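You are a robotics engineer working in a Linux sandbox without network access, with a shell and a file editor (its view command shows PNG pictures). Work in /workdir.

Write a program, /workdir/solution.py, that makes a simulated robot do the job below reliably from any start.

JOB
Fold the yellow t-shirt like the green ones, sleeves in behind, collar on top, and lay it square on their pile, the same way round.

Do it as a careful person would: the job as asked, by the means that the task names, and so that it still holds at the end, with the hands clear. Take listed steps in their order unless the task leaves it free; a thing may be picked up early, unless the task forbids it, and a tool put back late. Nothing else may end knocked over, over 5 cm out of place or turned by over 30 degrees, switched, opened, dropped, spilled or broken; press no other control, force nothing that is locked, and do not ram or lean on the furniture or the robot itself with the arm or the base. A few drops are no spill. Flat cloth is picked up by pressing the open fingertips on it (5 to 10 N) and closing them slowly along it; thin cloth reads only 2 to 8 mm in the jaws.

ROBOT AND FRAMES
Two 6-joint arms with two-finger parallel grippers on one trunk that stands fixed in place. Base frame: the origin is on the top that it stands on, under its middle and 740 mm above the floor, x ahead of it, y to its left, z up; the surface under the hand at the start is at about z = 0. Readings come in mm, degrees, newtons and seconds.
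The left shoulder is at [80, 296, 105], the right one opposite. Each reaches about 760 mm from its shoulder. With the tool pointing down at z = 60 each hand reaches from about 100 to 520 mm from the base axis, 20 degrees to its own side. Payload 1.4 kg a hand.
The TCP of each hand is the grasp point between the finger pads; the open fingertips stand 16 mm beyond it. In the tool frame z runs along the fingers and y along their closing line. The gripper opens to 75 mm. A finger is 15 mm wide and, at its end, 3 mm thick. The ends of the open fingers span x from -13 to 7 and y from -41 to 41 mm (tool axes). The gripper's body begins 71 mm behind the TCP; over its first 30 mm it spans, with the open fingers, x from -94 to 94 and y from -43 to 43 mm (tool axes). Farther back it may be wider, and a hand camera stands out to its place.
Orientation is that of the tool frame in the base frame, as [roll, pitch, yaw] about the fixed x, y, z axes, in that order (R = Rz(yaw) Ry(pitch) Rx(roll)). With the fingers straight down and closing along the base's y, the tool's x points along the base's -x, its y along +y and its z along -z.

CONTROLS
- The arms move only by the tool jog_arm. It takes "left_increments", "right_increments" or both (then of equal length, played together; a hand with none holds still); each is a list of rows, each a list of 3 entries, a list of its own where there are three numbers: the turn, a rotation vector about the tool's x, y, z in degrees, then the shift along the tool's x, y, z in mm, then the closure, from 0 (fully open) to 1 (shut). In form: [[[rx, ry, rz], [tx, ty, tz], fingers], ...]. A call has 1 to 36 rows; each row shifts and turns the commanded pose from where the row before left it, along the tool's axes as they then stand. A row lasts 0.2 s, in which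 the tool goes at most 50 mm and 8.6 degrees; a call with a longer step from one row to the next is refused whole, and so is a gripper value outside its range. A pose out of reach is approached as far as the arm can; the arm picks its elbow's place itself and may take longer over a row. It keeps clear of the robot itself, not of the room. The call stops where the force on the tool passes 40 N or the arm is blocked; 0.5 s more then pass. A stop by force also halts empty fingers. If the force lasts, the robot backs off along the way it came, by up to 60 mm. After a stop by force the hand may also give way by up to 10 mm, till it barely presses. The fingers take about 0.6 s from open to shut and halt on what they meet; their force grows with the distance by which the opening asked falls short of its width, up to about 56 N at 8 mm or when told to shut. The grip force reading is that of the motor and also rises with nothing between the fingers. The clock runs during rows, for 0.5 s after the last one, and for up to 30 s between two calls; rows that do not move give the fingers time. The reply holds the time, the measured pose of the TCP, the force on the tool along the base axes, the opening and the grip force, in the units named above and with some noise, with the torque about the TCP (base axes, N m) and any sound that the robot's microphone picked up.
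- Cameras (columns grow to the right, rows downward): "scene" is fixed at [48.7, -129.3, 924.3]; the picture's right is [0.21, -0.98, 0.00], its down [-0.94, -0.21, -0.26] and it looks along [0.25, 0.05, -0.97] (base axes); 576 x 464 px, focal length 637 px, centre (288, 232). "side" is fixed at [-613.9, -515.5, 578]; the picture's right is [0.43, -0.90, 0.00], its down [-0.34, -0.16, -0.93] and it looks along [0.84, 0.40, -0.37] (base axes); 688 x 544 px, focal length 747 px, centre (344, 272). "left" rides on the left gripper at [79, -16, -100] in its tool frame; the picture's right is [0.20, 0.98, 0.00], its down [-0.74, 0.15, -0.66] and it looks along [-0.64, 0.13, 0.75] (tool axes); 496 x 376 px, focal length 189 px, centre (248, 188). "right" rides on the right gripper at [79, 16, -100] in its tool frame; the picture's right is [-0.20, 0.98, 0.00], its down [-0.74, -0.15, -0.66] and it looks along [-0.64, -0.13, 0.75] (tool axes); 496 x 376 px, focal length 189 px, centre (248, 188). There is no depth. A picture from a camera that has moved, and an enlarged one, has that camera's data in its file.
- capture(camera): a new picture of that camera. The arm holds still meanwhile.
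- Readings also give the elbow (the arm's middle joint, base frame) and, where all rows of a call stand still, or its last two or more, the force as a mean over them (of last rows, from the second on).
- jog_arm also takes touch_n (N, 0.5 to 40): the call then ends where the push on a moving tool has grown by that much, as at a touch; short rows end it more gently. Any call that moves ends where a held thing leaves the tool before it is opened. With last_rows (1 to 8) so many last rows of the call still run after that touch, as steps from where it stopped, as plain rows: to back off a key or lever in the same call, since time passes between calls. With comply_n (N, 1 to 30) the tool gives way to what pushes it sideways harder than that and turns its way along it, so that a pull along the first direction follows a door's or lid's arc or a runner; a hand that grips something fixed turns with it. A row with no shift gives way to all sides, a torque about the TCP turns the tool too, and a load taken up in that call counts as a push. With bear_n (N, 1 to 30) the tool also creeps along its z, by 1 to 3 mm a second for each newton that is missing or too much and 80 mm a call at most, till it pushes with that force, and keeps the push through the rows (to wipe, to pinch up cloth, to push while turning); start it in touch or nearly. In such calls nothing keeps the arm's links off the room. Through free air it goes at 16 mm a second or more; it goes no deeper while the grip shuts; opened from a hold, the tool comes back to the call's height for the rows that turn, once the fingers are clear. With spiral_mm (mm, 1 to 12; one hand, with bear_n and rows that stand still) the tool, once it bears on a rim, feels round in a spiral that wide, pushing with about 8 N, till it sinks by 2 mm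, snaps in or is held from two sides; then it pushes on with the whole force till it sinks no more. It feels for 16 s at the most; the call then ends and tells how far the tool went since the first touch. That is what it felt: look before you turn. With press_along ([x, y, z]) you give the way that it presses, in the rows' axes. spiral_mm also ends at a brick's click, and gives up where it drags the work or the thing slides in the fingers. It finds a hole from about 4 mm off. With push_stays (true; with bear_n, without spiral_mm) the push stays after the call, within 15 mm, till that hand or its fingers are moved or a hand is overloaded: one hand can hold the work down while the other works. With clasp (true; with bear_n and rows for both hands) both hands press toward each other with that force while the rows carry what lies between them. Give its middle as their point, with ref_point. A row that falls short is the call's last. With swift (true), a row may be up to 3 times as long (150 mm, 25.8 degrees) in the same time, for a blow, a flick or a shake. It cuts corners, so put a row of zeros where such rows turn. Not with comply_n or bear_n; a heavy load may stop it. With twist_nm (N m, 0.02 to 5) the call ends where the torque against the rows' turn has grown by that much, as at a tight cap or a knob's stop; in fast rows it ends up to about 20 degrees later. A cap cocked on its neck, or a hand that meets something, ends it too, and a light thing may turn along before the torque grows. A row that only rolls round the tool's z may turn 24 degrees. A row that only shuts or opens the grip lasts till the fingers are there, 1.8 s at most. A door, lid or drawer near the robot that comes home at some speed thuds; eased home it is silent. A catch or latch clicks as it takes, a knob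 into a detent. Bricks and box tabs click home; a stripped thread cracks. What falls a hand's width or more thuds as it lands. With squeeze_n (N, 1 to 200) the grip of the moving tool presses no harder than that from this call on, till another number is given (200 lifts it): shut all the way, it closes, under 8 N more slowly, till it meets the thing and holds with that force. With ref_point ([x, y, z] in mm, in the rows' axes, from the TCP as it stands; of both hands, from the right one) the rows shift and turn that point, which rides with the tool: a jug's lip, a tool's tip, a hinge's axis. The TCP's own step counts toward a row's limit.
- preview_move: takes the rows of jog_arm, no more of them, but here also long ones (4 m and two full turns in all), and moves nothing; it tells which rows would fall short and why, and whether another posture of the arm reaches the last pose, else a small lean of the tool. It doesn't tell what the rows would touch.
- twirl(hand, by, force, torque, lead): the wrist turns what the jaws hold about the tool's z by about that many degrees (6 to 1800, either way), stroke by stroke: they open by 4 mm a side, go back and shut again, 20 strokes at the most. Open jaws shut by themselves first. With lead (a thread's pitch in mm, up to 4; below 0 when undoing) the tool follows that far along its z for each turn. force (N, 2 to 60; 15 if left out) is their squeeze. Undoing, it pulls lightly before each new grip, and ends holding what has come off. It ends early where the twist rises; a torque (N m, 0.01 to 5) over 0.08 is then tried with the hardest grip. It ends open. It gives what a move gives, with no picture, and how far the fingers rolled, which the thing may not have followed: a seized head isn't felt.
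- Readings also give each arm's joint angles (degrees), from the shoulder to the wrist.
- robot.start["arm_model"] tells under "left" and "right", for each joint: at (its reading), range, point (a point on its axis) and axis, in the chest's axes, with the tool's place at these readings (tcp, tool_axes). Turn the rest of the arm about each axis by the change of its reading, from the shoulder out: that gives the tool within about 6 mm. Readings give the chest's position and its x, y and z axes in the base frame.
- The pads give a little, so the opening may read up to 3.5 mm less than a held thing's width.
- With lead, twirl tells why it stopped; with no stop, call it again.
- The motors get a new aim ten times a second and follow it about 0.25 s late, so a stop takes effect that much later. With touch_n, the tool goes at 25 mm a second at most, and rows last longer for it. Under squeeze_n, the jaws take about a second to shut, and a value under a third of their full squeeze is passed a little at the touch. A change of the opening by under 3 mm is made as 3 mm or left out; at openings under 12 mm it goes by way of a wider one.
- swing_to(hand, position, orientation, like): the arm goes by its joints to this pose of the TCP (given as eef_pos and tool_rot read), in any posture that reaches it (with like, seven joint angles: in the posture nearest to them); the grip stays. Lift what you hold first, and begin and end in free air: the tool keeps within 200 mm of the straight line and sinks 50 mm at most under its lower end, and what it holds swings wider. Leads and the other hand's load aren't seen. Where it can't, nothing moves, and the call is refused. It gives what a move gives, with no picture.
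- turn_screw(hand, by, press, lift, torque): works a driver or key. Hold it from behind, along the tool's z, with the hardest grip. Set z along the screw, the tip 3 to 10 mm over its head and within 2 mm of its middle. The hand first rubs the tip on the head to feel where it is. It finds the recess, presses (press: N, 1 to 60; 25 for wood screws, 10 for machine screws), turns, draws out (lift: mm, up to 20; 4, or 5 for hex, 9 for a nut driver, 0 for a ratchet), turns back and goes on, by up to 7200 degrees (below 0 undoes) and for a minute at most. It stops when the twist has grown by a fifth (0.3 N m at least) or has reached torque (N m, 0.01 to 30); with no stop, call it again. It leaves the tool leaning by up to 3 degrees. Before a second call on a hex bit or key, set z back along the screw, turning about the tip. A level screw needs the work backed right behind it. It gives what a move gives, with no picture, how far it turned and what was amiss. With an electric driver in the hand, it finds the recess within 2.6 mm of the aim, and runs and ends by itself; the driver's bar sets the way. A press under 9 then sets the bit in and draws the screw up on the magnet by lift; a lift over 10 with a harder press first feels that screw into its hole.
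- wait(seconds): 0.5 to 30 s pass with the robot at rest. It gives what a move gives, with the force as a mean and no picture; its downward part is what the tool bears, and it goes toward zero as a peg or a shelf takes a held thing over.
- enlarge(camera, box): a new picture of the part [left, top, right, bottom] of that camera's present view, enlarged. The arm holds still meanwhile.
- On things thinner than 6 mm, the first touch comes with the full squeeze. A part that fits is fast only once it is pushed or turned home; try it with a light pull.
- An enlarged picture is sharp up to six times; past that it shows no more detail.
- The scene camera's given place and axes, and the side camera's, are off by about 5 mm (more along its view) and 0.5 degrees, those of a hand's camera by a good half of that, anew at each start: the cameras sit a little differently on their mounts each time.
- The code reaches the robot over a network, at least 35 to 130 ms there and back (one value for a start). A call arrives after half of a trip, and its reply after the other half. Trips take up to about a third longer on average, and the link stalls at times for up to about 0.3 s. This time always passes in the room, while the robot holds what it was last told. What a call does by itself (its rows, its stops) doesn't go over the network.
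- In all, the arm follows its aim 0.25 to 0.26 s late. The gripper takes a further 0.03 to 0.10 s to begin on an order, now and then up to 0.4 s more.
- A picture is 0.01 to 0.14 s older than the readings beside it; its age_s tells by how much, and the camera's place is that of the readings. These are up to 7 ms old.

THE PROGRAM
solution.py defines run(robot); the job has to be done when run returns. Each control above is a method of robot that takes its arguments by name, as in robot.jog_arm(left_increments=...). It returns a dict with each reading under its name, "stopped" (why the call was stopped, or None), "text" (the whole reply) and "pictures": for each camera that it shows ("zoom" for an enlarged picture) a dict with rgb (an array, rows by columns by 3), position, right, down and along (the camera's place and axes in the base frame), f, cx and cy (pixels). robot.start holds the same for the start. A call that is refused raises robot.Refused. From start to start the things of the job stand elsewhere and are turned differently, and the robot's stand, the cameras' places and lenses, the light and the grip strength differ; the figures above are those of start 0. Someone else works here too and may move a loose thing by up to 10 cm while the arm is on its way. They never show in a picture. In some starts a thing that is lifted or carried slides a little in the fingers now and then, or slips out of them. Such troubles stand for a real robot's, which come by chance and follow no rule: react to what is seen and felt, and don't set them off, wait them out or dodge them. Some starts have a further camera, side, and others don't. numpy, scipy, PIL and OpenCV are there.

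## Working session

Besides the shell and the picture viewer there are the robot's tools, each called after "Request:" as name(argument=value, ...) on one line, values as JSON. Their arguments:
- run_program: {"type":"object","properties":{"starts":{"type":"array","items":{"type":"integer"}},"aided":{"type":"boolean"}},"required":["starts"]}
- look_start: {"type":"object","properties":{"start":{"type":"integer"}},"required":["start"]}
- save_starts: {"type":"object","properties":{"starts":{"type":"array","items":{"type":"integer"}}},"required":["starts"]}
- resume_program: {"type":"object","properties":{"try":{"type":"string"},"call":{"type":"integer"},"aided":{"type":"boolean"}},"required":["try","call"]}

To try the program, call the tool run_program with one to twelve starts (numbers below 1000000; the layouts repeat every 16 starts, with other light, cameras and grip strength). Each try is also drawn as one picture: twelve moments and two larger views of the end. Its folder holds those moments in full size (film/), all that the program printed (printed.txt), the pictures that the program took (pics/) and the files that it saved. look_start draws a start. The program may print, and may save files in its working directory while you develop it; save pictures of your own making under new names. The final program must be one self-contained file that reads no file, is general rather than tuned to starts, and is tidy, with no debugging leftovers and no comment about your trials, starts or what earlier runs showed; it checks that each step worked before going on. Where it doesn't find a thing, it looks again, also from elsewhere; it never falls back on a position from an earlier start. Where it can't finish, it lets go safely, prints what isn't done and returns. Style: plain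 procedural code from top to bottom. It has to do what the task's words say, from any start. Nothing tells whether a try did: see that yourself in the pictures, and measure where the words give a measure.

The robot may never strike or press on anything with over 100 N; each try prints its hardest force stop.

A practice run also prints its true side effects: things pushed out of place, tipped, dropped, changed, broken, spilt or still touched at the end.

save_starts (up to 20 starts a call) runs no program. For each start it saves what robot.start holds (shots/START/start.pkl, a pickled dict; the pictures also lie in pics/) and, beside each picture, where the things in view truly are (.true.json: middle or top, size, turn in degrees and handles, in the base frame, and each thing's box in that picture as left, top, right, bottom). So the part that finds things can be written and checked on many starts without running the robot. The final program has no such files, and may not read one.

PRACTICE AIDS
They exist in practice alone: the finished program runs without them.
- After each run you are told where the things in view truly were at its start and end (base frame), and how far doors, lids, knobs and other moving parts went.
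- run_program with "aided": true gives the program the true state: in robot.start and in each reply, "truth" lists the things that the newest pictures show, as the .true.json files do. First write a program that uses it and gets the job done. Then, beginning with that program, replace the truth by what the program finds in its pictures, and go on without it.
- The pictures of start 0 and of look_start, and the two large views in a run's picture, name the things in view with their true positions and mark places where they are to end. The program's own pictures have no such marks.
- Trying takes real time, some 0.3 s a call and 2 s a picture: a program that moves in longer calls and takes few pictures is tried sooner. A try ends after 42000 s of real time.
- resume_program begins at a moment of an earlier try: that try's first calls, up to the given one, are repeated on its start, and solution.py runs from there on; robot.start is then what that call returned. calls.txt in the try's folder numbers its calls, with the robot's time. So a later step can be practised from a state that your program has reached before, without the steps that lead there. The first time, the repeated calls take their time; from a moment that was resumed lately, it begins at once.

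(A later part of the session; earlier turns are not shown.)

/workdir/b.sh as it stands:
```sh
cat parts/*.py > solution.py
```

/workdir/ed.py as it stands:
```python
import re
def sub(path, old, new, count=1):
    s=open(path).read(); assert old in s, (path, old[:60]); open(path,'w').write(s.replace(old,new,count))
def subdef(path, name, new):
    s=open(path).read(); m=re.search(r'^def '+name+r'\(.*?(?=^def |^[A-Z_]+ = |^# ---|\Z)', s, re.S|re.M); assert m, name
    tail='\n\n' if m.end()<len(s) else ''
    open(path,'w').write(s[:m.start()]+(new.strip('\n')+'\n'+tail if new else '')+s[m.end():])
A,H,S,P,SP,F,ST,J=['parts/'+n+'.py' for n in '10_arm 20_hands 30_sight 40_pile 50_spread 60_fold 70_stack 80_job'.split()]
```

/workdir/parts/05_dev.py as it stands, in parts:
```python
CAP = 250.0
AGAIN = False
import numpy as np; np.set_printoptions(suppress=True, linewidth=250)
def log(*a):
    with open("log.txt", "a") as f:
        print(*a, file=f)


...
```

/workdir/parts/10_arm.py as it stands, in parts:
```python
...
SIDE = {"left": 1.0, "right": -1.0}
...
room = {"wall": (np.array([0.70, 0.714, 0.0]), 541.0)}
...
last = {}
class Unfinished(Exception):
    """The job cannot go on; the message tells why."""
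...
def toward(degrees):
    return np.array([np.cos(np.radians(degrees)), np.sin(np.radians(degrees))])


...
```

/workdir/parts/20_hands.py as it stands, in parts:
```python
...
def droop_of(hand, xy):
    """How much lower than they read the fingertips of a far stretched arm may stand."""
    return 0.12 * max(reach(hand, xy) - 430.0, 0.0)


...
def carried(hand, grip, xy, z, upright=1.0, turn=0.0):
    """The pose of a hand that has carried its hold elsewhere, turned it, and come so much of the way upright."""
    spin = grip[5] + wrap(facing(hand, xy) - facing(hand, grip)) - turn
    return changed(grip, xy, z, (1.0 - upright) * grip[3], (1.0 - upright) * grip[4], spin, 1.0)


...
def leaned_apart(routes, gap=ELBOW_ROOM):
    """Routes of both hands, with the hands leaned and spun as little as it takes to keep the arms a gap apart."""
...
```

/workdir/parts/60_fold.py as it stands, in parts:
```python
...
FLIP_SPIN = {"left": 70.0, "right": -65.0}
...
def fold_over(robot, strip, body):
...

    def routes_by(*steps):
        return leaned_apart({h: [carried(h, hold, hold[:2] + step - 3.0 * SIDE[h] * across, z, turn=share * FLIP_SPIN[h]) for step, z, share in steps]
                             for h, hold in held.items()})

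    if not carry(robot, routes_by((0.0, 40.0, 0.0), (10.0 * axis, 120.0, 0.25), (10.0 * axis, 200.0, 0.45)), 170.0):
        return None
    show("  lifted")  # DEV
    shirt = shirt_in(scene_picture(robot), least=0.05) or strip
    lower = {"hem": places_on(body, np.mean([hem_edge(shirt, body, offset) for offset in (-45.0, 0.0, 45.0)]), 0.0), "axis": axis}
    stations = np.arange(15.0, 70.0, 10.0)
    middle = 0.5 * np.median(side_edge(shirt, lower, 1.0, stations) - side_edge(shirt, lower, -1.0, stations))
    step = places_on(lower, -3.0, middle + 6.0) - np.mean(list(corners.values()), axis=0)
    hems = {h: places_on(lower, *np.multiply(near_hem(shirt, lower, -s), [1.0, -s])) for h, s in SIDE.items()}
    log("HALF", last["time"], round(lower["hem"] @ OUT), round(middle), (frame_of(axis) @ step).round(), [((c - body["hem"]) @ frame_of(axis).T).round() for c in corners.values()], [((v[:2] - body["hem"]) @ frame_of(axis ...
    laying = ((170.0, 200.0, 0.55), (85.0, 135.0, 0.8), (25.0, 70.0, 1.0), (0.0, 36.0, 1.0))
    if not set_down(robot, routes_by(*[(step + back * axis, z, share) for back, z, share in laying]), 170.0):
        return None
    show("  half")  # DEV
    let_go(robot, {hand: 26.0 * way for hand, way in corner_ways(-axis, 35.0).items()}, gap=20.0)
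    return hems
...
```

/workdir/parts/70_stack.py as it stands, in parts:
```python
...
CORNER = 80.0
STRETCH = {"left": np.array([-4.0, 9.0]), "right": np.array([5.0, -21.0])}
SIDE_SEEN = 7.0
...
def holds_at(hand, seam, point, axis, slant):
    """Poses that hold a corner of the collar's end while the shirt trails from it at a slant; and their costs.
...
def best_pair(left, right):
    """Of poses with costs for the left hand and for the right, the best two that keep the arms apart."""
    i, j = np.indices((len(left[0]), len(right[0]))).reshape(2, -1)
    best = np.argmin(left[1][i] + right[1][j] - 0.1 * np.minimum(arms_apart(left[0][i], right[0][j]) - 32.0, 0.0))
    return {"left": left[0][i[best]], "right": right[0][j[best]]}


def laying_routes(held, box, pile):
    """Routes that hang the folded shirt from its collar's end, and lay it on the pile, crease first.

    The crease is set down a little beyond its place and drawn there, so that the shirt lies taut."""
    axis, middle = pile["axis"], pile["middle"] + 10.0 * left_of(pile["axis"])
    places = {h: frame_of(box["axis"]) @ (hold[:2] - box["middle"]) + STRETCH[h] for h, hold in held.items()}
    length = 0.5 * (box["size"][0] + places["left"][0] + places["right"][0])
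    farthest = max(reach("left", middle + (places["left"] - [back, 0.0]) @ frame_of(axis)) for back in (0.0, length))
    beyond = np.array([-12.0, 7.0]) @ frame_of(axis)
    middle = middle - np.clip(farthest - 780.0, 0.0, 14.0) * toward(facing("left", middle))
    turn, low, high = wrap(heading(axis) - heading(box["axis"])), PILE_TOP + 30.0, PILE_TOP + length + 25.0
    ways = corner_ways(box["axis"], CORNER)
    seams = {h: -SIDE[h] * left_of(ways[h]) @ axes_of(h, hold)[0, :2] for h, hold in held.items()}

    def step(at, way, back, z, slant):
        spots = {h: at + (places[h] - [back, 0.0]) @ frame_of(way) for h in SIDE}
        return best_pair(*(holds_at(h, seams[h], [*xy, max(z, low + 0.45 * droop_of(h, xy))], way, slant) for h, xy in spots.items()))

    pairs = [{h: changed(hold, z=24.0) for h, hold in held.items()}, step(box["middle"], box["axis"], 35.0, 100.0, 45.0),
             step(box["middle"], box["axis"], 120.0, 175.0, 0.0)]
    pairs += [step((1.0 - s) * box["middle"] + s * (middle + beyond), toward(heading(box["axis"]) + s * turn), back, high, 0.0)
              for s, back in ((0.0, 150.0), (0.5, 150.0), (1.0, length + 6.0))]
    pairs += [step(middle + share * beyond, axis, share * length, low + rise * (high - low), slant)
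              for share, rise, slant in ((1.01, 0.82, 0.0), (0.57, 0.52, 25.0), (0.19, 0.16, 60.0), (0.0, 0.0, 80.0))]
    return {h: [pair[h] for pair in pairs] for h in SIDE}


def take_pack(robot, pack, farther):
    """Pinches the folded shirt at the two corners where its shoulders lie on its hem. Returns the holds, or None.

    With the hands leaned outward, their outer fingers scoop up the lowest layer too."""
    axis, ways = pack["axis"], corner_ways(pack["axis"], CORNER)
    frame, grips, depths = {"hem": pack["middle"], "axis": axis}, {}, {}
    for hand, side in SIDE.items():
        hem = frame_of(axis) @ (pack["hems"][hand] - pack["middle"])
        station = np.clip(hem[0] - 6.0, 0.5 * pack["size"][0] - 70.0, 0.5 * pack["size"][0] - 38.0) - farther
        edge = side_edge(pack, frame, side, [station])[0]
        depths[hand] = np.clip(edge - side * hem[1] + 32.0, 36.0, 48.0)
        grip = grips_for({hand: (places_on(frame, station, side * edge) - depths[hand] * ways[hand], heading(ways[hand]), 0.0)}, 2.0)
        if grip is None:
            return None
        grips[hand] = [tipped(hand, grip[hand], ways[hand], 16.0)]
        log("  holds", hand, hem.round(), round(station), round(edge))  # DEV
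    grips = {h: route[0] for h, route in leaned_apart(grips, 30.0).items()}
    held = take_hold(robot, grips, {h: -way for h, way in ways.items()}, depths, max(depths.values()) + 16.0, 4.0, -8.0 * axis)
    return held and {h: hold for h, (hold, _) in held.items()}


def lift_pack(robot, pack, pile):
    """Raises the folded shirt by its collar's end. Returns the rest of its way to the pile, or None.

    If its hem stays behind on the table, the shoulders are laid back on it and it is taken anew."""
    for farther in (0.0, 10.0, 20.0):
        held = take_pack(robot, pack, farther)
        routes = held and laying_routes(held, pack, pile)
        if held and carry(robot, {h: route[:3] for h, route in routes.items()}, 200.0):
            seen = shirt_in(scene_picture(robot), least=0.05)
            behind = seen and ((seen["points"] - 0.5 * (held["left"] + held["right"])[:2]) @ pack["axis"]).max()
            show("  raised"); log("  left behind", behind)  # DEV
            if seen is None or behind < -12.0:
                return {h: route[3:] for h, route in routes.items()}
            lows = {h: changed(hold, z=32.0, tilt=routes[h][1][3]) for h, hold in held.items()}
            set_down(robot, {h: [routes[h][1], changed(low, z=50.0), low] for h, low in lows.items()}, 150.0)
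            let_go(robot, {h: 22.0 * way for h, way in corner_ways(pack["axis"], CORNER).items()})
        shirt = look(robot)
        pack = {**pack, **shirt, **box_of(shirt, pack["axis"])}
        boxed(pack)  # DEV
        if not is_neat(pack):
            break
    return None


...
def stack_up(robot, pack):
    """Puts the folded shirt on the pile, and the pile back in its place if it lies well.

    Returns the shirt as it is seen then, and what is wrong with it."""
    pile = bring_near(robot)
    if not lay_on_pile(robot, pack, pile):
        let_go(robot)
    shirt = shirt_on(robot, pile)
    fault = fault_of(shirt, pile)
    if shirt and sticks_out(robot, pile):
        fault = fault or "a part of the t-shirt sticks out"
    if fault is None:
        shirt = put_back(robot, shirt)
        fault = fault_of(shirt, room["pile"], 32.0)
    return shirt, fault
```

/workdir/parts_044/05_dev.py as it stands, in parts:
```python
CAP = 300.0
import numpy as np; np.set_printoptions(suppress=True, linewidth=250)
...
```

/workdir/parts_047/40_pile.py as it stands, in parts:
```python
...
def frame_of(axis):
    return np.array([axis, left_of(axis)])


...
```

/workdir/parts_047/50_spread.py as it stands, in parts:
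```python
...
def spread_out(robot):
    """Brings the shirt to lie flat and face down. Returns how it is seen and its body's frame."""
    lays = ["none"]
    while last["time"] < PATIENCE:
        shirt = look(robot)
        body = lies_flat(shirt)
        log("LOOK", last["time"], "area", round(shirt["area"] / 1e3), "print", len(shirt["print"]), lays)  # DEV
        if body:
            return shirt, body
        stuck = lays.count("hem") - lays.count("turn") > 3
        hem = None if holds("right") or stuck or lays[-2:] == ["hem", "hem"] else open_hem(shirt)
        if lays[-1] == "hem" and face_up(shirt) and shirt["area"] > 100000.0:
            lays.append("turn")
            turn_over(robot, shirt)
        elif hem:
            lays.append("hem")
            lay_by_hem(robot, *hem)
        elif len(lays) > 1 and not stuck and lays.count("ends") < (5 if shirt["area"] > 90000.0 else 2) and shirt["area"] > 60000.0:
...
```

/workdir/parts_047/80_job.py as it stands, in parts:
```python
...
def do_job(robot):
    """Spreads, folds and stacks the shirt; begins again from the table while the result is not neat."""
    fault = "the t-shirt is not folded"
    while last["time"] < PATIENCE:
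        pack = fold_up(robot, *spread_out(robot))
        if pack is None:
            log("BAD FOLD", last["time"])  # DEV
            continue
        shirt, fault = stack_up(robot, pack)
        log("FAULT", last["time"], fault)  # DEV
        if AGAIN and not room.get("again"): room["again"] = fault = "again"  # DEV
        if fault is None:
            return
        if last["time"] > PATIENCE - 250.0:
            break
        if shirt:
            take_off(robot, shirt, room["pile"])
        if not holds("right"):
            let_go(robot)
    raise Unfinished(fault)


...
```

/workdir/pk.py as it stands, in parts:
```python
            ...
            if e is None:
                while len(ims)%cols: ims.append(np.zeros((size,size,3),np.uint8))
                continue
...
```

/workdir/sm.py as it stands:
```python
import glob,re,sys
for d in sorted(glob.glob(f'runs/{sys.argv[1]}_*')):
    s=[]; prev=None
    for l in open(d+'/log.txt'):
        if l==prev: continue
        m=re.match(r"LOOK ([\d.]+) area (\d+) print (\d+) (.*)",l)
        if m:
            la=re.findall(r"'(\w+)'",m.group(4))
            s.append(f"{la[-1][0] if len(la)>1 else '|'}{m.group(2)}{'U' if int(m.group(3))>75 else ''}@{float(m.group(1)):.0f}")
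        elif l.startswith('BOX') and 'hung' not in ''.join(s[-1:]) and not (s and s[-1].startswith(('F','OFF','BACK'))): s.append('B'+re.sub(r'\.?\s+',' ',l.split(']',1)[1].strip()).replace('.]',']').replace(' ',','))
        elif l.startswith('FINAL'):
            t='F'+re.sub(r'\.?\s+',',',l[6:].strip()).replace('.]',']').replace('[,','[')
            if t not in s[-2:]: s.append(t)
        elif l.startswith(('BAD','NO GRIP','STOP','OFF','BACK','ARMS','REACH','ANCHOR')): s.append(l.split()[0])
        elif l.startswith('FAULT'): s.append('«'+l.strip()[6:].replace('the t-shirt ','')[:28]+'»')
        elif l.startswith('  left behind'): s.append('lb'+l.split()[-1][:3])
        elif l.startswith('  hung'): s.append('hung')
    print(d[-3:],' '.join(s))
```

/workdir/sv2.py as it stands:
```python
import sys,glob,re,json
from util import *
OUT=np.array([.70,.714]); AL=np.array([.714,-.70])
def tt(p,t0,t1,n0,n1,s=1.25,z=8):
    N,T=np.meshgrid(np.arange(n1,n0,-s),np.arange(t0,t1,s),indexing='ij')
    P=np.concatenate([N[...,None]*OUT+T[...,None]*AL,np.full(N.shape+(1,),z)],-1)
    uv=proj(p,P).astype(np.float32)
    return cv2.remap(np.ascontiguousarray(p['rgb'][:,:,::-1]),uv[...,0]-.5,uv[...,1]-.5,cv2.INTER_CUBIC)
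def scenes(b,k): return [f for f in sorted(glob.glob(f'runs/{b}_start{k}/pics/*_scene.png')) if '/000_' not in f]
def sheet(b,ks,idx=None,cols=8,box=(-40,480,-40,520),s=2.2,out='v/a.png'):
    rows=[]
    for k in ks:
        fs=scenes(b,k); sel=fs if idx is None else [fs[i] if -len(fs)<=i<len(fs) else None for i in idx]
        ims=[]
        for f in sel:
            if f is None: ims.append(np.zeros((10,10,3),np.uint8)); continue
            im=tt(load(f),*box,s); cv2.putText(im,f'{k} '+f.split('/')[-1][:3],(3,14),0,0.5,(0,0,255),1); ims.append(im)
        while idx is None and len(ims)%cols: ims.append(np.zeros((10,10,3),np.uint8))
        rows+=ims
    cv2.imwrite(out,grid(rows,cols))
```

```bash
cd /workdir && python - <<'E'
from ed import *
sub(F,'''    def routes_by(*steps):
        return leaned_apart({h: [carried(h, hold, hold[:2] + step - 3.0 * SIDE[h] * across, z, turn=share * FLIP_SPIN[h]) for step, z, share in steps]
                             for h, hold in held.items()})
''','''    longer = 0.4 * (held["left"] - held["right"])[:2] @ axis + 2.5

    def flipped(hand, step, z, share):
        """A hand's pose so far through the fold. The side that is held farther from the hem swings wider."""
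        ahead, up = SIDE[hand] * longer * (toward(180.0 * share) - [1.0, 0.0])
        xy = held[hand][:2] + step + ahead * axis - 4.0 * SIDE[hand] * across
        return carried(hand, held[hand], xy, z + up, turn=share * FLIP_SPIN[hand])

    def routes_by(*steps):
        return leaned_apart({hand: [flipped(hand, *step) for step in steps] for hand in SIDE})
''')
sub(F,'middle + 6.0)','middle + 9.0)')
sub(ST,'''STRETCH = {"left": np.array([-4.0, 9.0]), "right": np.array([5.0, -21.0])}''','''SET_BACK = {"left": 8.0, "right": 17.0}
STRETCH = {"left": np.array([-1.0, 13.0]), "right": np.array([1.0, -21.0])}''')
sub(ST,'''np.clip(hem[0] - 6.0, 0.5 * pack["size"][0] - 70.0, 0.5 * pack["size"][0] - 38.0) - farther''','''np.clip(hem[0], 0.5 * pack["size"][0] - 68.0, 0.5 * pack["size"][0] - 35.0) - SET_BACK[hand] - farther''')
sub(ST,'''        spots = {h: at + (places[h] - [back, 0.0]) @ frame_of(way) for h in SIDE}
        return best_pair(*(holds_at(h, seams[h], [*xy, max(z, low + 0.45 * droop_of(h, xy))], way, slant) for h, xy in spots.items()))''','''        choices = []
        for hand, side in SIDE.items():
            up, ahead = side * longer * (toward(slant) - [0.0, 1.0])
            xy = at + (places[hand] + [ahead - back, 0.0]) @ frame_of(way)
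            choices.append(holds_at(hand, seams[hand], [*xy, max(z + up, low + 0.45 * droop_of(hand, xy))], way, slant))
        return best_pair(*choices)''')
sub(ST,'''    farthest = max(reach''','''    longer = 0.5 * (places["left"][0] - places["right"][0])
    farthest = max(reach''')
sub(ST,'behind < -12.0','behind < 4.0')
sub(ST,'pile["middle"] + 10.0 * left_of','pile["middle"] + 6.0 * left_of')
sub('parts/05_dev.py','AGAIN = False','AGAIN = False\nONCE = True')
sub(J,'''            log("BAD FOLD", last["time"])  # DEV
''','''            log("BAD FOLD", last["time"])  # DEV
            if ONCE: return  # DEV
''')
sub(J,'''        if fault is None:
            return
''','''        if ONCE and fault: return print("DEV", fault)  # DEV
        if fault is None:
            return
''')
sub(SP,'''        stuck = lays''','''        if ONCE and last["time"] > 110: raise Unfinished("dev")  # DEV
        stuck = lays''')
sub(ST,'''    if fault is None:
        shirt = put_back''','''    if ONCE: room["home"] = room["pile"]  # DEV
    if fault is None:
        shirt = put_back''')
sub('parts/05_dev.py','CAP = 250.0','CAP = 300.0')
E
sh b.sh; python -c "import solution"; python tp.py 0 6n 2>&1 | cut -c1-250; grep -h -A14 "^LOOK 2\.[0-9]\|^LOOK 3\.[0-9]" runs/048_start{162,164,169,160}/log.txt | grep -v "truth\|hover" | cut -c1-130
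```

```text
{'left': [320.0, 96.0, 4.0, 17.0, -5.0, -74.0, 1.0], 'right': [394.0, 24.0, 4.0, 13.0, 19.0, -9.0, 1.0]} [71.87972931] [15.68578512]
0 [ 449. -400.] 746 [[10, 23, 36, 59, 11, 11, 11, 8, 6], [26, 4, 3, 2, 3, 1, 2, 7, 10]] path [np.float64(5.9), np.float64(1.0)] arms 47.0 40 [734, 733, 728, 729, 732]
6n [ 479. -278.] 750 [[10, 23, 36, 34, 3, 4, 28, 24, 6], [26, 4, 3, 1, 4, 5, 3, 6, 12]] path [np.float64(3.4), np.float64(0.3)] arms 46.0 42 [757, 754, 696, 649, 627]
LOOK 2.6 area 30 print 0 ['none']
  pinch 9.3 r [173,-179,28,-10,-1,-7] e[-3,2,5] gap 1.5
  pinch 22.9 l [411,40,4,6,-2,8] e[3,-1,22] gap 2.7
  widen 353 338
  widen 373 354
  widen 393 383
  widen 413 394
LOOK 37.8 area 84 print 0 ['none', 'diagonal']
  pinch 45.1 l [399,149,1,1,-1,-16] e[5,1,17] gap 2.3 r [397,-174,3,1,0,10] e[5,-1,17] gap 3.0
  widen 322 317
--
LOOK 2.4 area 30 print 0 ['none']
  pinch 8.9 r [175,-180,29,-10,-1,-8] e[-1,2,6] gap 1.1
LOOK 19.1 area 56 print 0 ['none', 'diagonal']
  pinch 26.8 r [357,157,1,34,1,-4] e[13,18,21] gap 5.8
  THICK ['right']
  pinch 33.5 r [347,145,1,34,2,-3] e[11,19,21] gap 3.8
  drawn 39.4 427
  pinch 45.5 l [239,126,2,1,-2,-45] e[0,-4,14] gap 2.5
  widen 403 390
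--
LOOK 2.4 area 30 print 0 ['none']
  pinch 9.1 r [174,-180,29,-10,-1,-7] e[-3,2,6] gap 1.8
   green [528.0, -362.0, 10.0] 19.0 0
  pinch 21.8 l [288,99,7,2,-1,-84] e[1,-5,17] gap 3.2
REACH right -3.1 [555.   4. 375.  72.   0.  -8.   1.]
  widen 381 375
  widen 401 392
LOOK 34.6 area 98 print 90 ['none', 'diagonal']
  pinch 41.9 l [403,181,1,1,0,23] e[6,-1,18] gap 2.9 r [363,-176,2,1,1,25] e[3,1,17] gap 5.8
  THICK ['right']
--
LOOK 2.5 area 30 print 0 ['none']
  pinch 8.6 r [175,-181,29,-10,0,-7] e[-2,4,6] gap 1.8
  pinch 21.3 l [322,176,2,1,-2,-20] e[4,-5,15] gap 3.8
  THICK ['left']
  pinch 28.8 l [319,164,2,1,0,-18] e[5,3,15] gap 4.2
LOOK 40.3 area 108 print 0 ['none', 'diagonal']
  pinch 48.4 l [355,250,0,1,0,35] e[6,-1,15] gap 2.1 r [540,70,8,46,-5,6] e[23,14,27] gap 3.1
  flat 134 316 423 6.0 [209. 428.] 46
```

Request:
run_program(starts=[176,178,179,180,181,184,185,188,190,191,182,183], aided=true)

```text
start 176: the program ran to its end; ended at 215 s after 129 calls; force stops 0; side effects: none; picture: runs/049_start176/film.png
truly, at the start (base frame, mm): yellow stamped t-shirt middle [228.0, -173.0, 30.0], its own corners (two of the hem, then the upper outer ends) [[195.0, -189.0, 2.0], [161.0, -141.0, 2.0], [174.0, -181.0, 23.0], [252.0, -148.0, 2.0]], the middle of its top edge [207.0, -104.0, 2.0], 21% lying open; folded green t-shirt middle [449.0, -400.0, 31.0], turned -61.0 degrees; folded green t-shirt middle [455.0, -392.0, 10.0], turned -63.0 degrees
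truly, at the end (base frame, mm): yellow stamped t-shirt middle [430.0, -429.0, 57.0], its own corners (two of the hem, then the upper outer ends) [[349.0, -325.0, 50.0], [480.0, -405.0, 48.0], [457.0, -503.0, 50.0], [376.0, -369.0, 51.0]], the middle of its top edge [537.0, -340.0, 43.0], 34% lying open; folded green t-shirt middle [449.0, -400.0, 31.0], turned -61.0 degrees; folded green t-shirt middle [455.0, -392.0, 10.0], turned -63.0 degrees
DEV the t-shirt is not folded neatly to the size of the others
The t-shirt lies folded on the pile.

start 178: the program ran to its end; ended at 166 s after 93 calls; force stops 0; side effects: none; picture: runs/049_start178/film.png
truly, at the start (base frame, mm): yellow stamped t-shirt middle [228.0, -173.0, 30.0], its own corners (two of the hem, then the upper outer ends) [[195.0, -189.0, 2.0], [161.0, -141.0, 2.0], [174.0, -181.0, 23.0], [252.0, -148.0, 2.0]], the middle of its top edge [207.0, -104.0, 2.0], 21% lying open; folded green t-shirt middle [500.0, -366.0, 31.0], turned -57.0 degrees; folded green t-shirt middle [508.0, -360.0, 10.0], turned -60.0 degrees
truly, at the end (base frame, mm): yellow stamped t-shirt middle [325.0, 38.0, 15.0], its own corners (two of the hem, then the upper outer ends) [[360.0, 96.0, 7.0], [414.0, 34.0, 9.0], [385.0, 7.0, 13.0], [348.0, 94.0, 8.0]], the middle of its top edge [431.0, 110.0, 2.0], 32% lying open; folded green t-shirt middle [500.0, -366.0, 31.0], turned -57.0 degrees; folded green t-shirt middle [508.0, -360.0, 10.0], turned -60.0 degrees
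The t-shirt lies folded on the pile.

start 179: the program ran to its end; ended at 179 s after 110 calls; force stops 0; side effects: none; picture: runs/049_start179/film.png
truly, at the start (base frame, mm): yellow stamped t-shirt middle [228.0, -173.0, 30.0], its own corners (two of the hem, then the upper outer ends) [[195.0, -189.0, 2.0], [161.0, -141.0, 2.0], [174.0, -181.0, 23.0], [252.0, -148.0, 2.0]], the middle of its top edge [207.0, -104.0, 2.0], 21% lying open; folded green t-shirt middle [450.0, -426.0, 31.0], turned -71.0 degrees; folded green t-shirt middle [453.0, -417.0, 10.0], turned -73.0 degrees
truly, at the end (base frame, mm): yellow stamped t-shirt middle [445.0, -429.0, 57.0], its own corners (two of the hem, then the upper outer ends) [[499.0, -356.0, 50.0], [517.0, -512.0, 37.0], [448.0, -491.0, 47.0], [455.0, -360.0, 54.0]], the middle of its top edge [545.0, -401.0, 43.0], 29% lying open; folded green t-shirt middle [450.0, -426.0, 31.0], turned -71.0 degrees; folded green t-shirt middle [453.0, -417.0, 10.0], turned -73.0 degrees
The t-shirt lies folded on the pile.

start 180: the program ran to its end; ended at 217 s after 141 calls; force stops 0; side effects: none; picture: runs/049_start180/film.png
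truly, at the start (base frame, mm): yellow stamped t-shirt middle [228.0, -173.0, 30.0], its own corners (two of the hem, then the upper outer ends) [[195.0, -189.0, 2.0], [161.0, -141.0, 2.0], [174.0, -181.0, 23.0], [252.0, -148.0, 2.0]], the middle of its top edge [207.0, -104.0, 2.0], 21% lying open; folded green t-shirt middle [472.0, -367.0, 31.0], turned -62.0 degrees; folded green t-shirt middle [478.0, -359.0, 10.0], turned -64.0 degrees
truly, at the end (base frame, mm): yellow stamped t-shirt middle [461.0, -375.0, 54.0], its own corners (two of the hem, then the upper outer ends) [[521.0, -302.0, 52.0], [534.0, -397.0, 54.0], [550.0, -457.0, 56.0], [461.0, -345.0, 51.0]], the middle of its top edge [564.0, -307.0, 43.0], 33% lying open; folded green t-shirt middle [472.0, -367.0, 31.0], turned -62.0 degrees; folded green t-shirt middle [478.0, -359.0, 10.0], turned -64.0 degrees
DEV the t-shirt is not folded neatly to the size of the others
The t-shirt lies folded on the pile.

start 181: the program ran to its end; ended at 214 s after 137 calls; force stops 0; side effects: none; picture: runs/049_start181/film.png
truly, at the start (base frame, mm): yellow stamped t-shirt middle [228.0, -173.0, 30.0], its own corners (two of the hem, then the upper outer ends) [[195.0, -189.0, 2.0], [161.0, -141.0, 2.0], [174.0, -181.0, 23.0], [252.0, -148.0, 2.0]], the middle of its top edge [207.0, -104.0, 2.0], 21% lying open; folded green t-shirt middle [474.0, -321.0, 31.0], turned -73.0 degrees; folded green t-shirt middle [477.0, -312.0, 10.0], turned -76.0 degrees
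truly, at the end (base frame, mm): yellow stamped t-shirt middle [455.0, -321.0, 56.0], its own corners (two of the hem, then the upper outer ends) [[535.0, -258.0, 51.0], [548.0, -359.0, 56.0], [489.0, -359.0, 49.0], [429.0, -310.0, 47.0]], the middle of its top edge [560.0, -279.0, 43.0], 30% lying open; folded green t-shirt middle [474.0, -321.0, 31.0], turned -73.0 degrees; folded green t-shirt middle [477.0, -312.0, 10.0], turned -76.0 degrees
DEV the t-shirt is not folded neatly to the size of the others
The t-shirt lies folded on the pile.

start 184: the program ran to its end; ended at 186 s after 115 calls; force stops 0; side effects: none; picture: runs/049_start184/film.png
truly, at the start (base frame, mm): yellow stamped t-shirt middle [228.0, -173.0, 30.0], its own corners (two of the hem, then the upper outer ends) [[195.0, -189.0, 2.0], [161.0, -141.0, 2.0], [174.0, -181.0, 23.0], [252.0, -148.0, 2.0]], the middle of its top edge [207.0, -104.0, 2.0], 21% lying open; folded green t-shirt middle [475.0, -325.0, 31.0], turned -52.0 degrees; folded green t-shirt middle [485.0, -320.0, 10.0], turned -54.0 degrees
truly, at the end (base frame, mm): yellow stamped t-shirt middle [462.0, -342.0, 62.0], its own corners (two of the hem, then the upper outer ends) [[447.0, -367.0, 53.0], [523.0, -328.0, 60.0], [516.0, -330.0, 57.0], [405.0, -275.0, 43.0]], the middle of its top edge [518.0, -305.0, 44.0], 23% lying open; folded green t-shirt middle [475.0, -325.0, 31.0], turned -52.0 degrees; folded green t-shirt middle [485.0, -320.0, 10.0], turned -54.0 degrees
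DEV the t-shirt is not the same way round as the others
The t-shirt lies folded on the pile.

start 185: the program ran to its end; ended at 229 s after 138 calls; force stops 0; side effects: none; picture: runs/049_start185/film.png
truly, at the start (base frame, mm): yellow stamped t-shirt middle [228.0, -173.0, 30.0], its own corners (two of the hem, then the upper outer ends) [[195.0, -189.0, 2.0], [161.0, -141.0, 2.0], [174.0, -181.0, 23.0], [252.0, -148.0, 2.0]], the middle of its top edge [207.0, -104.0, 2.0], 21% lying open; folded green t-shirt middle [524.0, -372.0, 31.0], turned -68.0 degrees; folded green t-shirt middle [528.0, -362.0, 10.0], turned -71.0 degrees
truly, at the end (base frame, mm): yellow stamped t-shirt middle [528.0, -382.0, 55.0], its own corners (two of the hem, then the upper outer ends) [[599.0, -299.0, 49.0], [644.0, -429.0, 54.0], [549.0, -455.0, 52.0], [524.0, -309.0, 51.0]], the middle of its top edge [629.0, -347.0, 44.0], 28% lying open; folded green t-shirt middle [524.0, -371.0, 31.0], turned -68.0 degrees
The t-shirt lies folded on the pile.

start 188: the program ran to its end; ended at 177 s after 110 calls; force stops 0; side effects: none; picture: runs/049_start188/film.png
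truly, at the start (base frame, mm): yellow stamped t-shirt middle [228.0, -173.0, 30.0], its own corners (two of the hem, then the upper outer ends) [[195.0, -189.0, 2.0], [161.0, -141.0, 2.0], [174.0, -181.0, 23.0], [252.0, -148.0, 2.0]], the middle of its top edge [207.0, -104.0, 2.0], 21% lying open; folded green t-shirt middle [493.0, -341.0, 31.0], turned -45.0 degrees; folded green t-shirt middle [498.0, -332.0, 10.0], turned -48.0 degrees
truly, at the end (base frame, mm): yellow stamped t-shirt middle [476.0, -354.0, 57.0], its own corners (two of the hem, then the upper outer ends) [[521.0, -279.0, 52.0], [551.0, -337.0, 63.0], [496.0, -365.0, 46.0], [437.0, -335.0, 53.0]], the middle of its top edge [550.0, -262.0, 47.0], 26% lying open; folded green t-shirt middle [493.0, -341.0, 31.0], turned -45.0 degrees; folded green t-shirt middle [498.0, -332.0, 10.0], turned -48.0 degrees
DEV the t-shirt is not folded neatly to the size of the others
The t-shirt lies folded on the pile.

start 190: the program ran to its end; ended at 178 s after 108 calls; force stops 0; side effects: none; picture: runs/049_start190/film.png
truly, at the start (base frame, mm): yellow stamped t-shirt middle [228.0, -173.0, 30.0], its own corners (two of the hem, then the upper outer ends) [[195.0, -189.0, 2.0], [161.0, -141.0, 2.0], [174.0, -181.0, 23.0], [252.0, -148.0, 2.0]], the middle of its top edge [207.0, -104.0, 2.0], 21% lying open; folded green t-shirt middle [449.0, -374.0, 31.0], turned -75.0 degrees; folded green t-shirt middle [453.0, -366.0, 10.0], turned -77.0 degrees
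truly, at the end (base frame, mm): yellow stamped t-shirt middle [322.0, 29.0, 12.0], its own corners (two of the hem, then the upper outer ends) [[330.0, 115.0, 14.0], [441.0, 20.0, 12.0], [341.0, 24.0, 5.0], [296.0, 79.0, 13.0]], the middle of its top edge [418.0, 119.0, 2.0], 34% lying open; folded green t-shirt middle [449.0, -374.0, 31.0], turned -75.0 degrees; folded green t-shirt middle [453.0, -366.0, 10.0], turned -77.0 degrees
The t-shirt lies folded on the pile.

start 191: the program ran to its end; ended at 181 s after 111 calls; force stops 1, the hardest at 40 N; side effects: none; picture: runs/049_start191/film.png
truly, at the start (base frame, mm): yellow stamped t-shirt middle [228.0, -173.0, 30.0], its own corners (two of the hem, then the upper outer ends) [[195.0, -189.0, 2.0], [161.0, -141.0, 2.0], [174.0, -181.0, 23.0], [252.0, -148.0, 2.0]], the middle of its top edge [207.0, -104.0, 2.0], 21% lying open; folded green t-shirt middle [479.0, -364.0, 31.0], turned -40.0 degrees; folded green t-shirt middle [482.0, -350.0, 10.0], turned -42.0 degrees
truly, at the end (base frame, mm): yellow stamped t-shirt middle [460.0, -370.0, 56.0], its own corners (two of the hem, then the upper outer ends) [[489.0, -319.0, 54.0], [535.0, -339.0, 50.0], [518.0, -363.0, 56.0], [438.0, -330.0, 51.0]], the middle of its top edge [529.0, -299.0, 43.0], 29% lying open; folded green t-shirt middle [479.0, -364.0, 31.0], turned -40.0 degrees; folded green t-shirt middle [482.0, -350.0, 10.0], turned -42.0 degrees
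The t-shirt lies folded on the pile.

start 182: the program ran to its end; ended at 201 s after 130 calls; force stops 0; side effects: fair pile was pushed out of place; picture: runs/049_start182/film.png
truly, at the start (base frame, mm): yellow stamped t-shirt middle [228.0, -173.0, 30.0], its own corners (two of the hem, then the upper outer ends) [[195.0, -189.0, 2.0], [161.0, -141.0, 2.0], [174.0, -181.0, 23.0], [252.0, -148.0, 2.0]], the middle of its top edge [207.0, -104.0, 2.0], 21% lying open; folded green t-shirt middle [525.0, -378.0, 31.0], turned -11.0 degrees; folded green t-shirt middle [524.0, -370.0, 10.0], turned -14.0 degrees
truly, at the end (base frame, mm): yellow stamped t-shirt middle [518.0, -292.0, 59.0], its own corners (two of the hem, then the upper outer ends) [[596.0, -356.0, 2.0], [563.0, -240.0, 53.0], [575.0, -267.0, 72.0], [474.0, -277.0, 63.0]], the middle of its top edge [538.0, -178.0, 43.0], 27% lying open; folded green t-shirt middle [492.0, -281.0, 10.0], turned -14.0 degrees; folded green t-shirt middle [487.0, -267.0, 31.0], turned -14.0 degrees
DEV the t-shirt is not folded neatly to the size of the others
The t-shirt lies folded on the pile.

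start 183: the program ran to its end; ended at 206 s after 129 calls; force stops 0; side effects: fair pile was pushed out of place; picture: runs/049_start183/film.png
truly, at the start (base frame, mm): yellow stamped t-shirt middle [228.0, -173.0, 30.0], its own corners (two of the hem, then the upper outer ends) [[195.0, -189.0, 2.0], [161.0, -141.0, 2.0], [174.0, -181.0, 23.0], [252.0, -148.0, 2.0]], the middle of its top edge [207.0, -104.0, 2.0], 21% lying open; folded green t-shirt middle [406.0, -432.0, 31.0], turned -29.0 degrees; folded green t-shirt middle [404.0, -417.0, 10.0], turned -31.0 degrees
truly, at the end (base frame, mm): yellow stamped t-shirt middle [396.0, -356.0, 56.0], its own corners (two of the hem, then the upper outer ends) [[411.0, -268.0, 54.0], [456.0, -338.0, 56.0], [419.0, -341.0, 59.0], [341.0, -301.0, 47.0]], the middle of its top edge [450.0, -259.0, 43.0], 28% lying open; folded green t-shirt middle [401.0, -350.0, 31.0], turned -31.0 degrees; folded green t-shirt middle [403.0, -348.0, 10.0], turned -33.0 degrees
The t-shirt lies folded on the pile.
```

```bash
cd /workdir; python sm.py 049 | cut -c1-200; python tr.py 049 | uniq | cut -c1-200; grep -h -A3 "^STOP" runs/049*/log.txt | grep -v truth | cut -c1-200; sed -i 's/while len(ims)%cols: ims/while len(ims)%min(cols,6): ims/' pk.py; python pk.py 049 12 176 178 179 180 181 184 185 188 190 191 182 183
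```

```text
176 |30@2 d103@43 h135@64 ARMS B40,[230,197],0.97,12 lb-7. hung F[-8,-13],3,[236,230],green,0 «211.8 is not folded neatly t»
178 |31@3 d88@42 h138@62 B38,[230,214],0.97,14 BAD
179 |30@2 d104@40 h131@61 B40,[217,199],0.98,11 lb-30 hung F[2,-3],-7,[212,213],green,5 «175.6 None»
180 |30@2 d105@58 h127@78 B47,[228,208],0.96,12 lb2.0 hung F[1,5],-1,[232,224],green,0 «213.3 is not folded neatly t»
181 |30@2 d101@40 h138@60 B48,[218,194],0.98,7 lb-57 hung F[-6,10],5,[218,215],green,0 «210.3 is not folded neatly t»
182 |31@3 d106@33 h135@53 STOP ARMS B41,[216,200],0.99,10 lb-6. hung F[2,-25],-4,[211,204],green,13 «197.9 is not folded neatly t»
183 |31@2 d111@41 h133@61 B41,[221,190],0.99,11 lb-29 hung F[-2,-5],-1,[215,195],green,0 «201.9 None»
184 |30@3 d86@36 h128@56 B41,[223,180],0.98,15 lb-37 hung F[-10,-2],-1,[199,190],green,7 «182.8 is not the same way ro»
185 |30@2 STOP d52@21 d103@73 h133@94 ARMS ARMS B43,[210,189],0.98,9 lb-37 hung F[9,-10],-4,[213,201],green,12 «225.2 None»
188 |31@2 d103@33 h134@54 ARMS ARMS STOP STOP ARMS B51,[216,177],0.97,10 lb-45 hung F[-7,2],-2,[206,185],green,0 «173.6 is not folded neatly t»
190 |31@2 d107@35 h136@55 B48,[234,219],0.95,13 BAD
191 |30@2 d98@40 h138@60 B37,[227,195],0.98,11 STOP lb-33 hung F[-3,12],3,[222,211],green,0 «177.5 None»
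049_176 [ -8. -13.] 3 [236. 230.]  | crease [[-86, -139], [-136, 66]] collar [[103, -68], [83, 91]] neck [106.  10.] top 87 pile err [10. -5.] -1
049_179 [ 2. -3.] -7 [212. 213.]  | crease [[-101, -92], [-91, 107]] collar [[96, -90], [105, 79]] neck [98. -7.] top 83 pile err [ 5. -0.] -1
049_180 [1. 5.] -1 [232. 224.]  | crease [[-113, -94], [-93, 95]] collar [[85, -86], [88, 107]] neck [109.  10.] top 87 pile err [ 6. 12.] 1
049_181 [-6. 10.] 5 [218. 215.]  | crease [[-102, -104], [-115, 92]] collar [[96, -67], [69, 113]] neck [95. 15.] top 86 pile err [4. 0.] -1
049_182 [  2. -25.] -4 [211. 204.]  | crease [[-107, -112], [-59, 63]] collar [[95, -90], [110, 66]] neck [ 99. -28.] top 97 pile err [ -5. -10.] 2
049_183 [-2. -5.] -1 [215. 195.]  | crease [[-104, -97], [-98, 91]] collar [[100, -86], [102, 88]] neck [103.   5.] top 80 pile err [ 0. -2.] 0
049_184 [-10.  -2.] -1 [199. 190.]  | crease [[-109, -101], [-98, 88]] collar [[66, -76], [83, 69]] neck [ 46. -11.] top 99 pile err [ -4. -15.] -2
049_185 [  9. -10.] -4 [213. 201.]  | crease [[-99, -101], [-90, 86]] collar [[82, -111], [110, 68]] neck [106. -17.] top 77 pile err [4. 5.] -3
049_188 [-7.  2.] -2 [206. 185.]  | crease [[-109, -91], [-115, 86]] collar [[88, -71], [106, 64]] neck [96. 16.] top 87 pile err [ 2. -7.] 2
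049_191 [-3. 12.] 3 [222. 211.]  | crease [[-108, -95], [-107, 104]] collar [[98, -60], [87, 100]] neck [82.  3.] top 81 pile err [-1.  3.] -1
STOP None ["row 7 (row 7: the arm would meet the robot's body; short by 4.0 mm and 0.0 degrees)"] [([83.0, 118.0, 9.0], [0.5, -0.3, 3.1])]
  edge right 5.5 [ 84. 119.   9.]
  pinch 64.0 l [347,260,4,6,8,-54] e[-3,4,15] gap 1.9 r [88,99,4,-2,3,37] e[-8,8,17] gap 2.4
--
STOP stopped in row 25 (right hand): the held thing left the tool; the commanded pose is now the measured one [] [([247.0, -279.0, 25.0], [0.9, 0.0, 0.5])]
LOOK 20.6 area 52 print 0 ['none', 'diagonal']
  hover 24.4 r [363,99,42,20,2,-5] e[-3,-5,13] gap 37.4
--
STOP None ["row 2 (row 2: the arm would meet the robot's body; short by 8.0 mm and 0.0 degrees)"] [([128.0, -113.0, 12.0], [0.0, 0.5, 3.4])]
  edge left 3.5 [ 128. -114.   13.]
  pinch 100.9 l [139,-107,7,4,5,10] e[-9,-8,16] gap 2.0
  hover 103.3 l [133,-109,34,2,5,11] e[0,3,12] gap 49.8
STOP None ["row 2 (row 2: the arm would meet the robot's body; short by 6.0 mm and 0.0 degrees)"] [([133.0, -113.0, 11.0], [0.7, -0.9, 3.6])]
  edge left 5.5 [ 133. -114.   11.]
  pinch 107.3 l [146,-106,6,4,4,10] e[-10,-8,17] gap 2.6
  hover 111.2 r [217,-202,26,1,4,35] e[-11,-8,4] gap 43.9
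--
STOP stopped in row 3 (left hand): the force on the tool passed its limit at 40 N (the readings are from after the stop); the commanded pose is now the measured one [] [([311.0, 125.0, 9.0], [0.3, 1.0
  edge left 7.5 [311. 125.   9.]
  edge right 1.5 [415. -17.  12.]
  edge right 16.5 [405.  -3.  11.]
```

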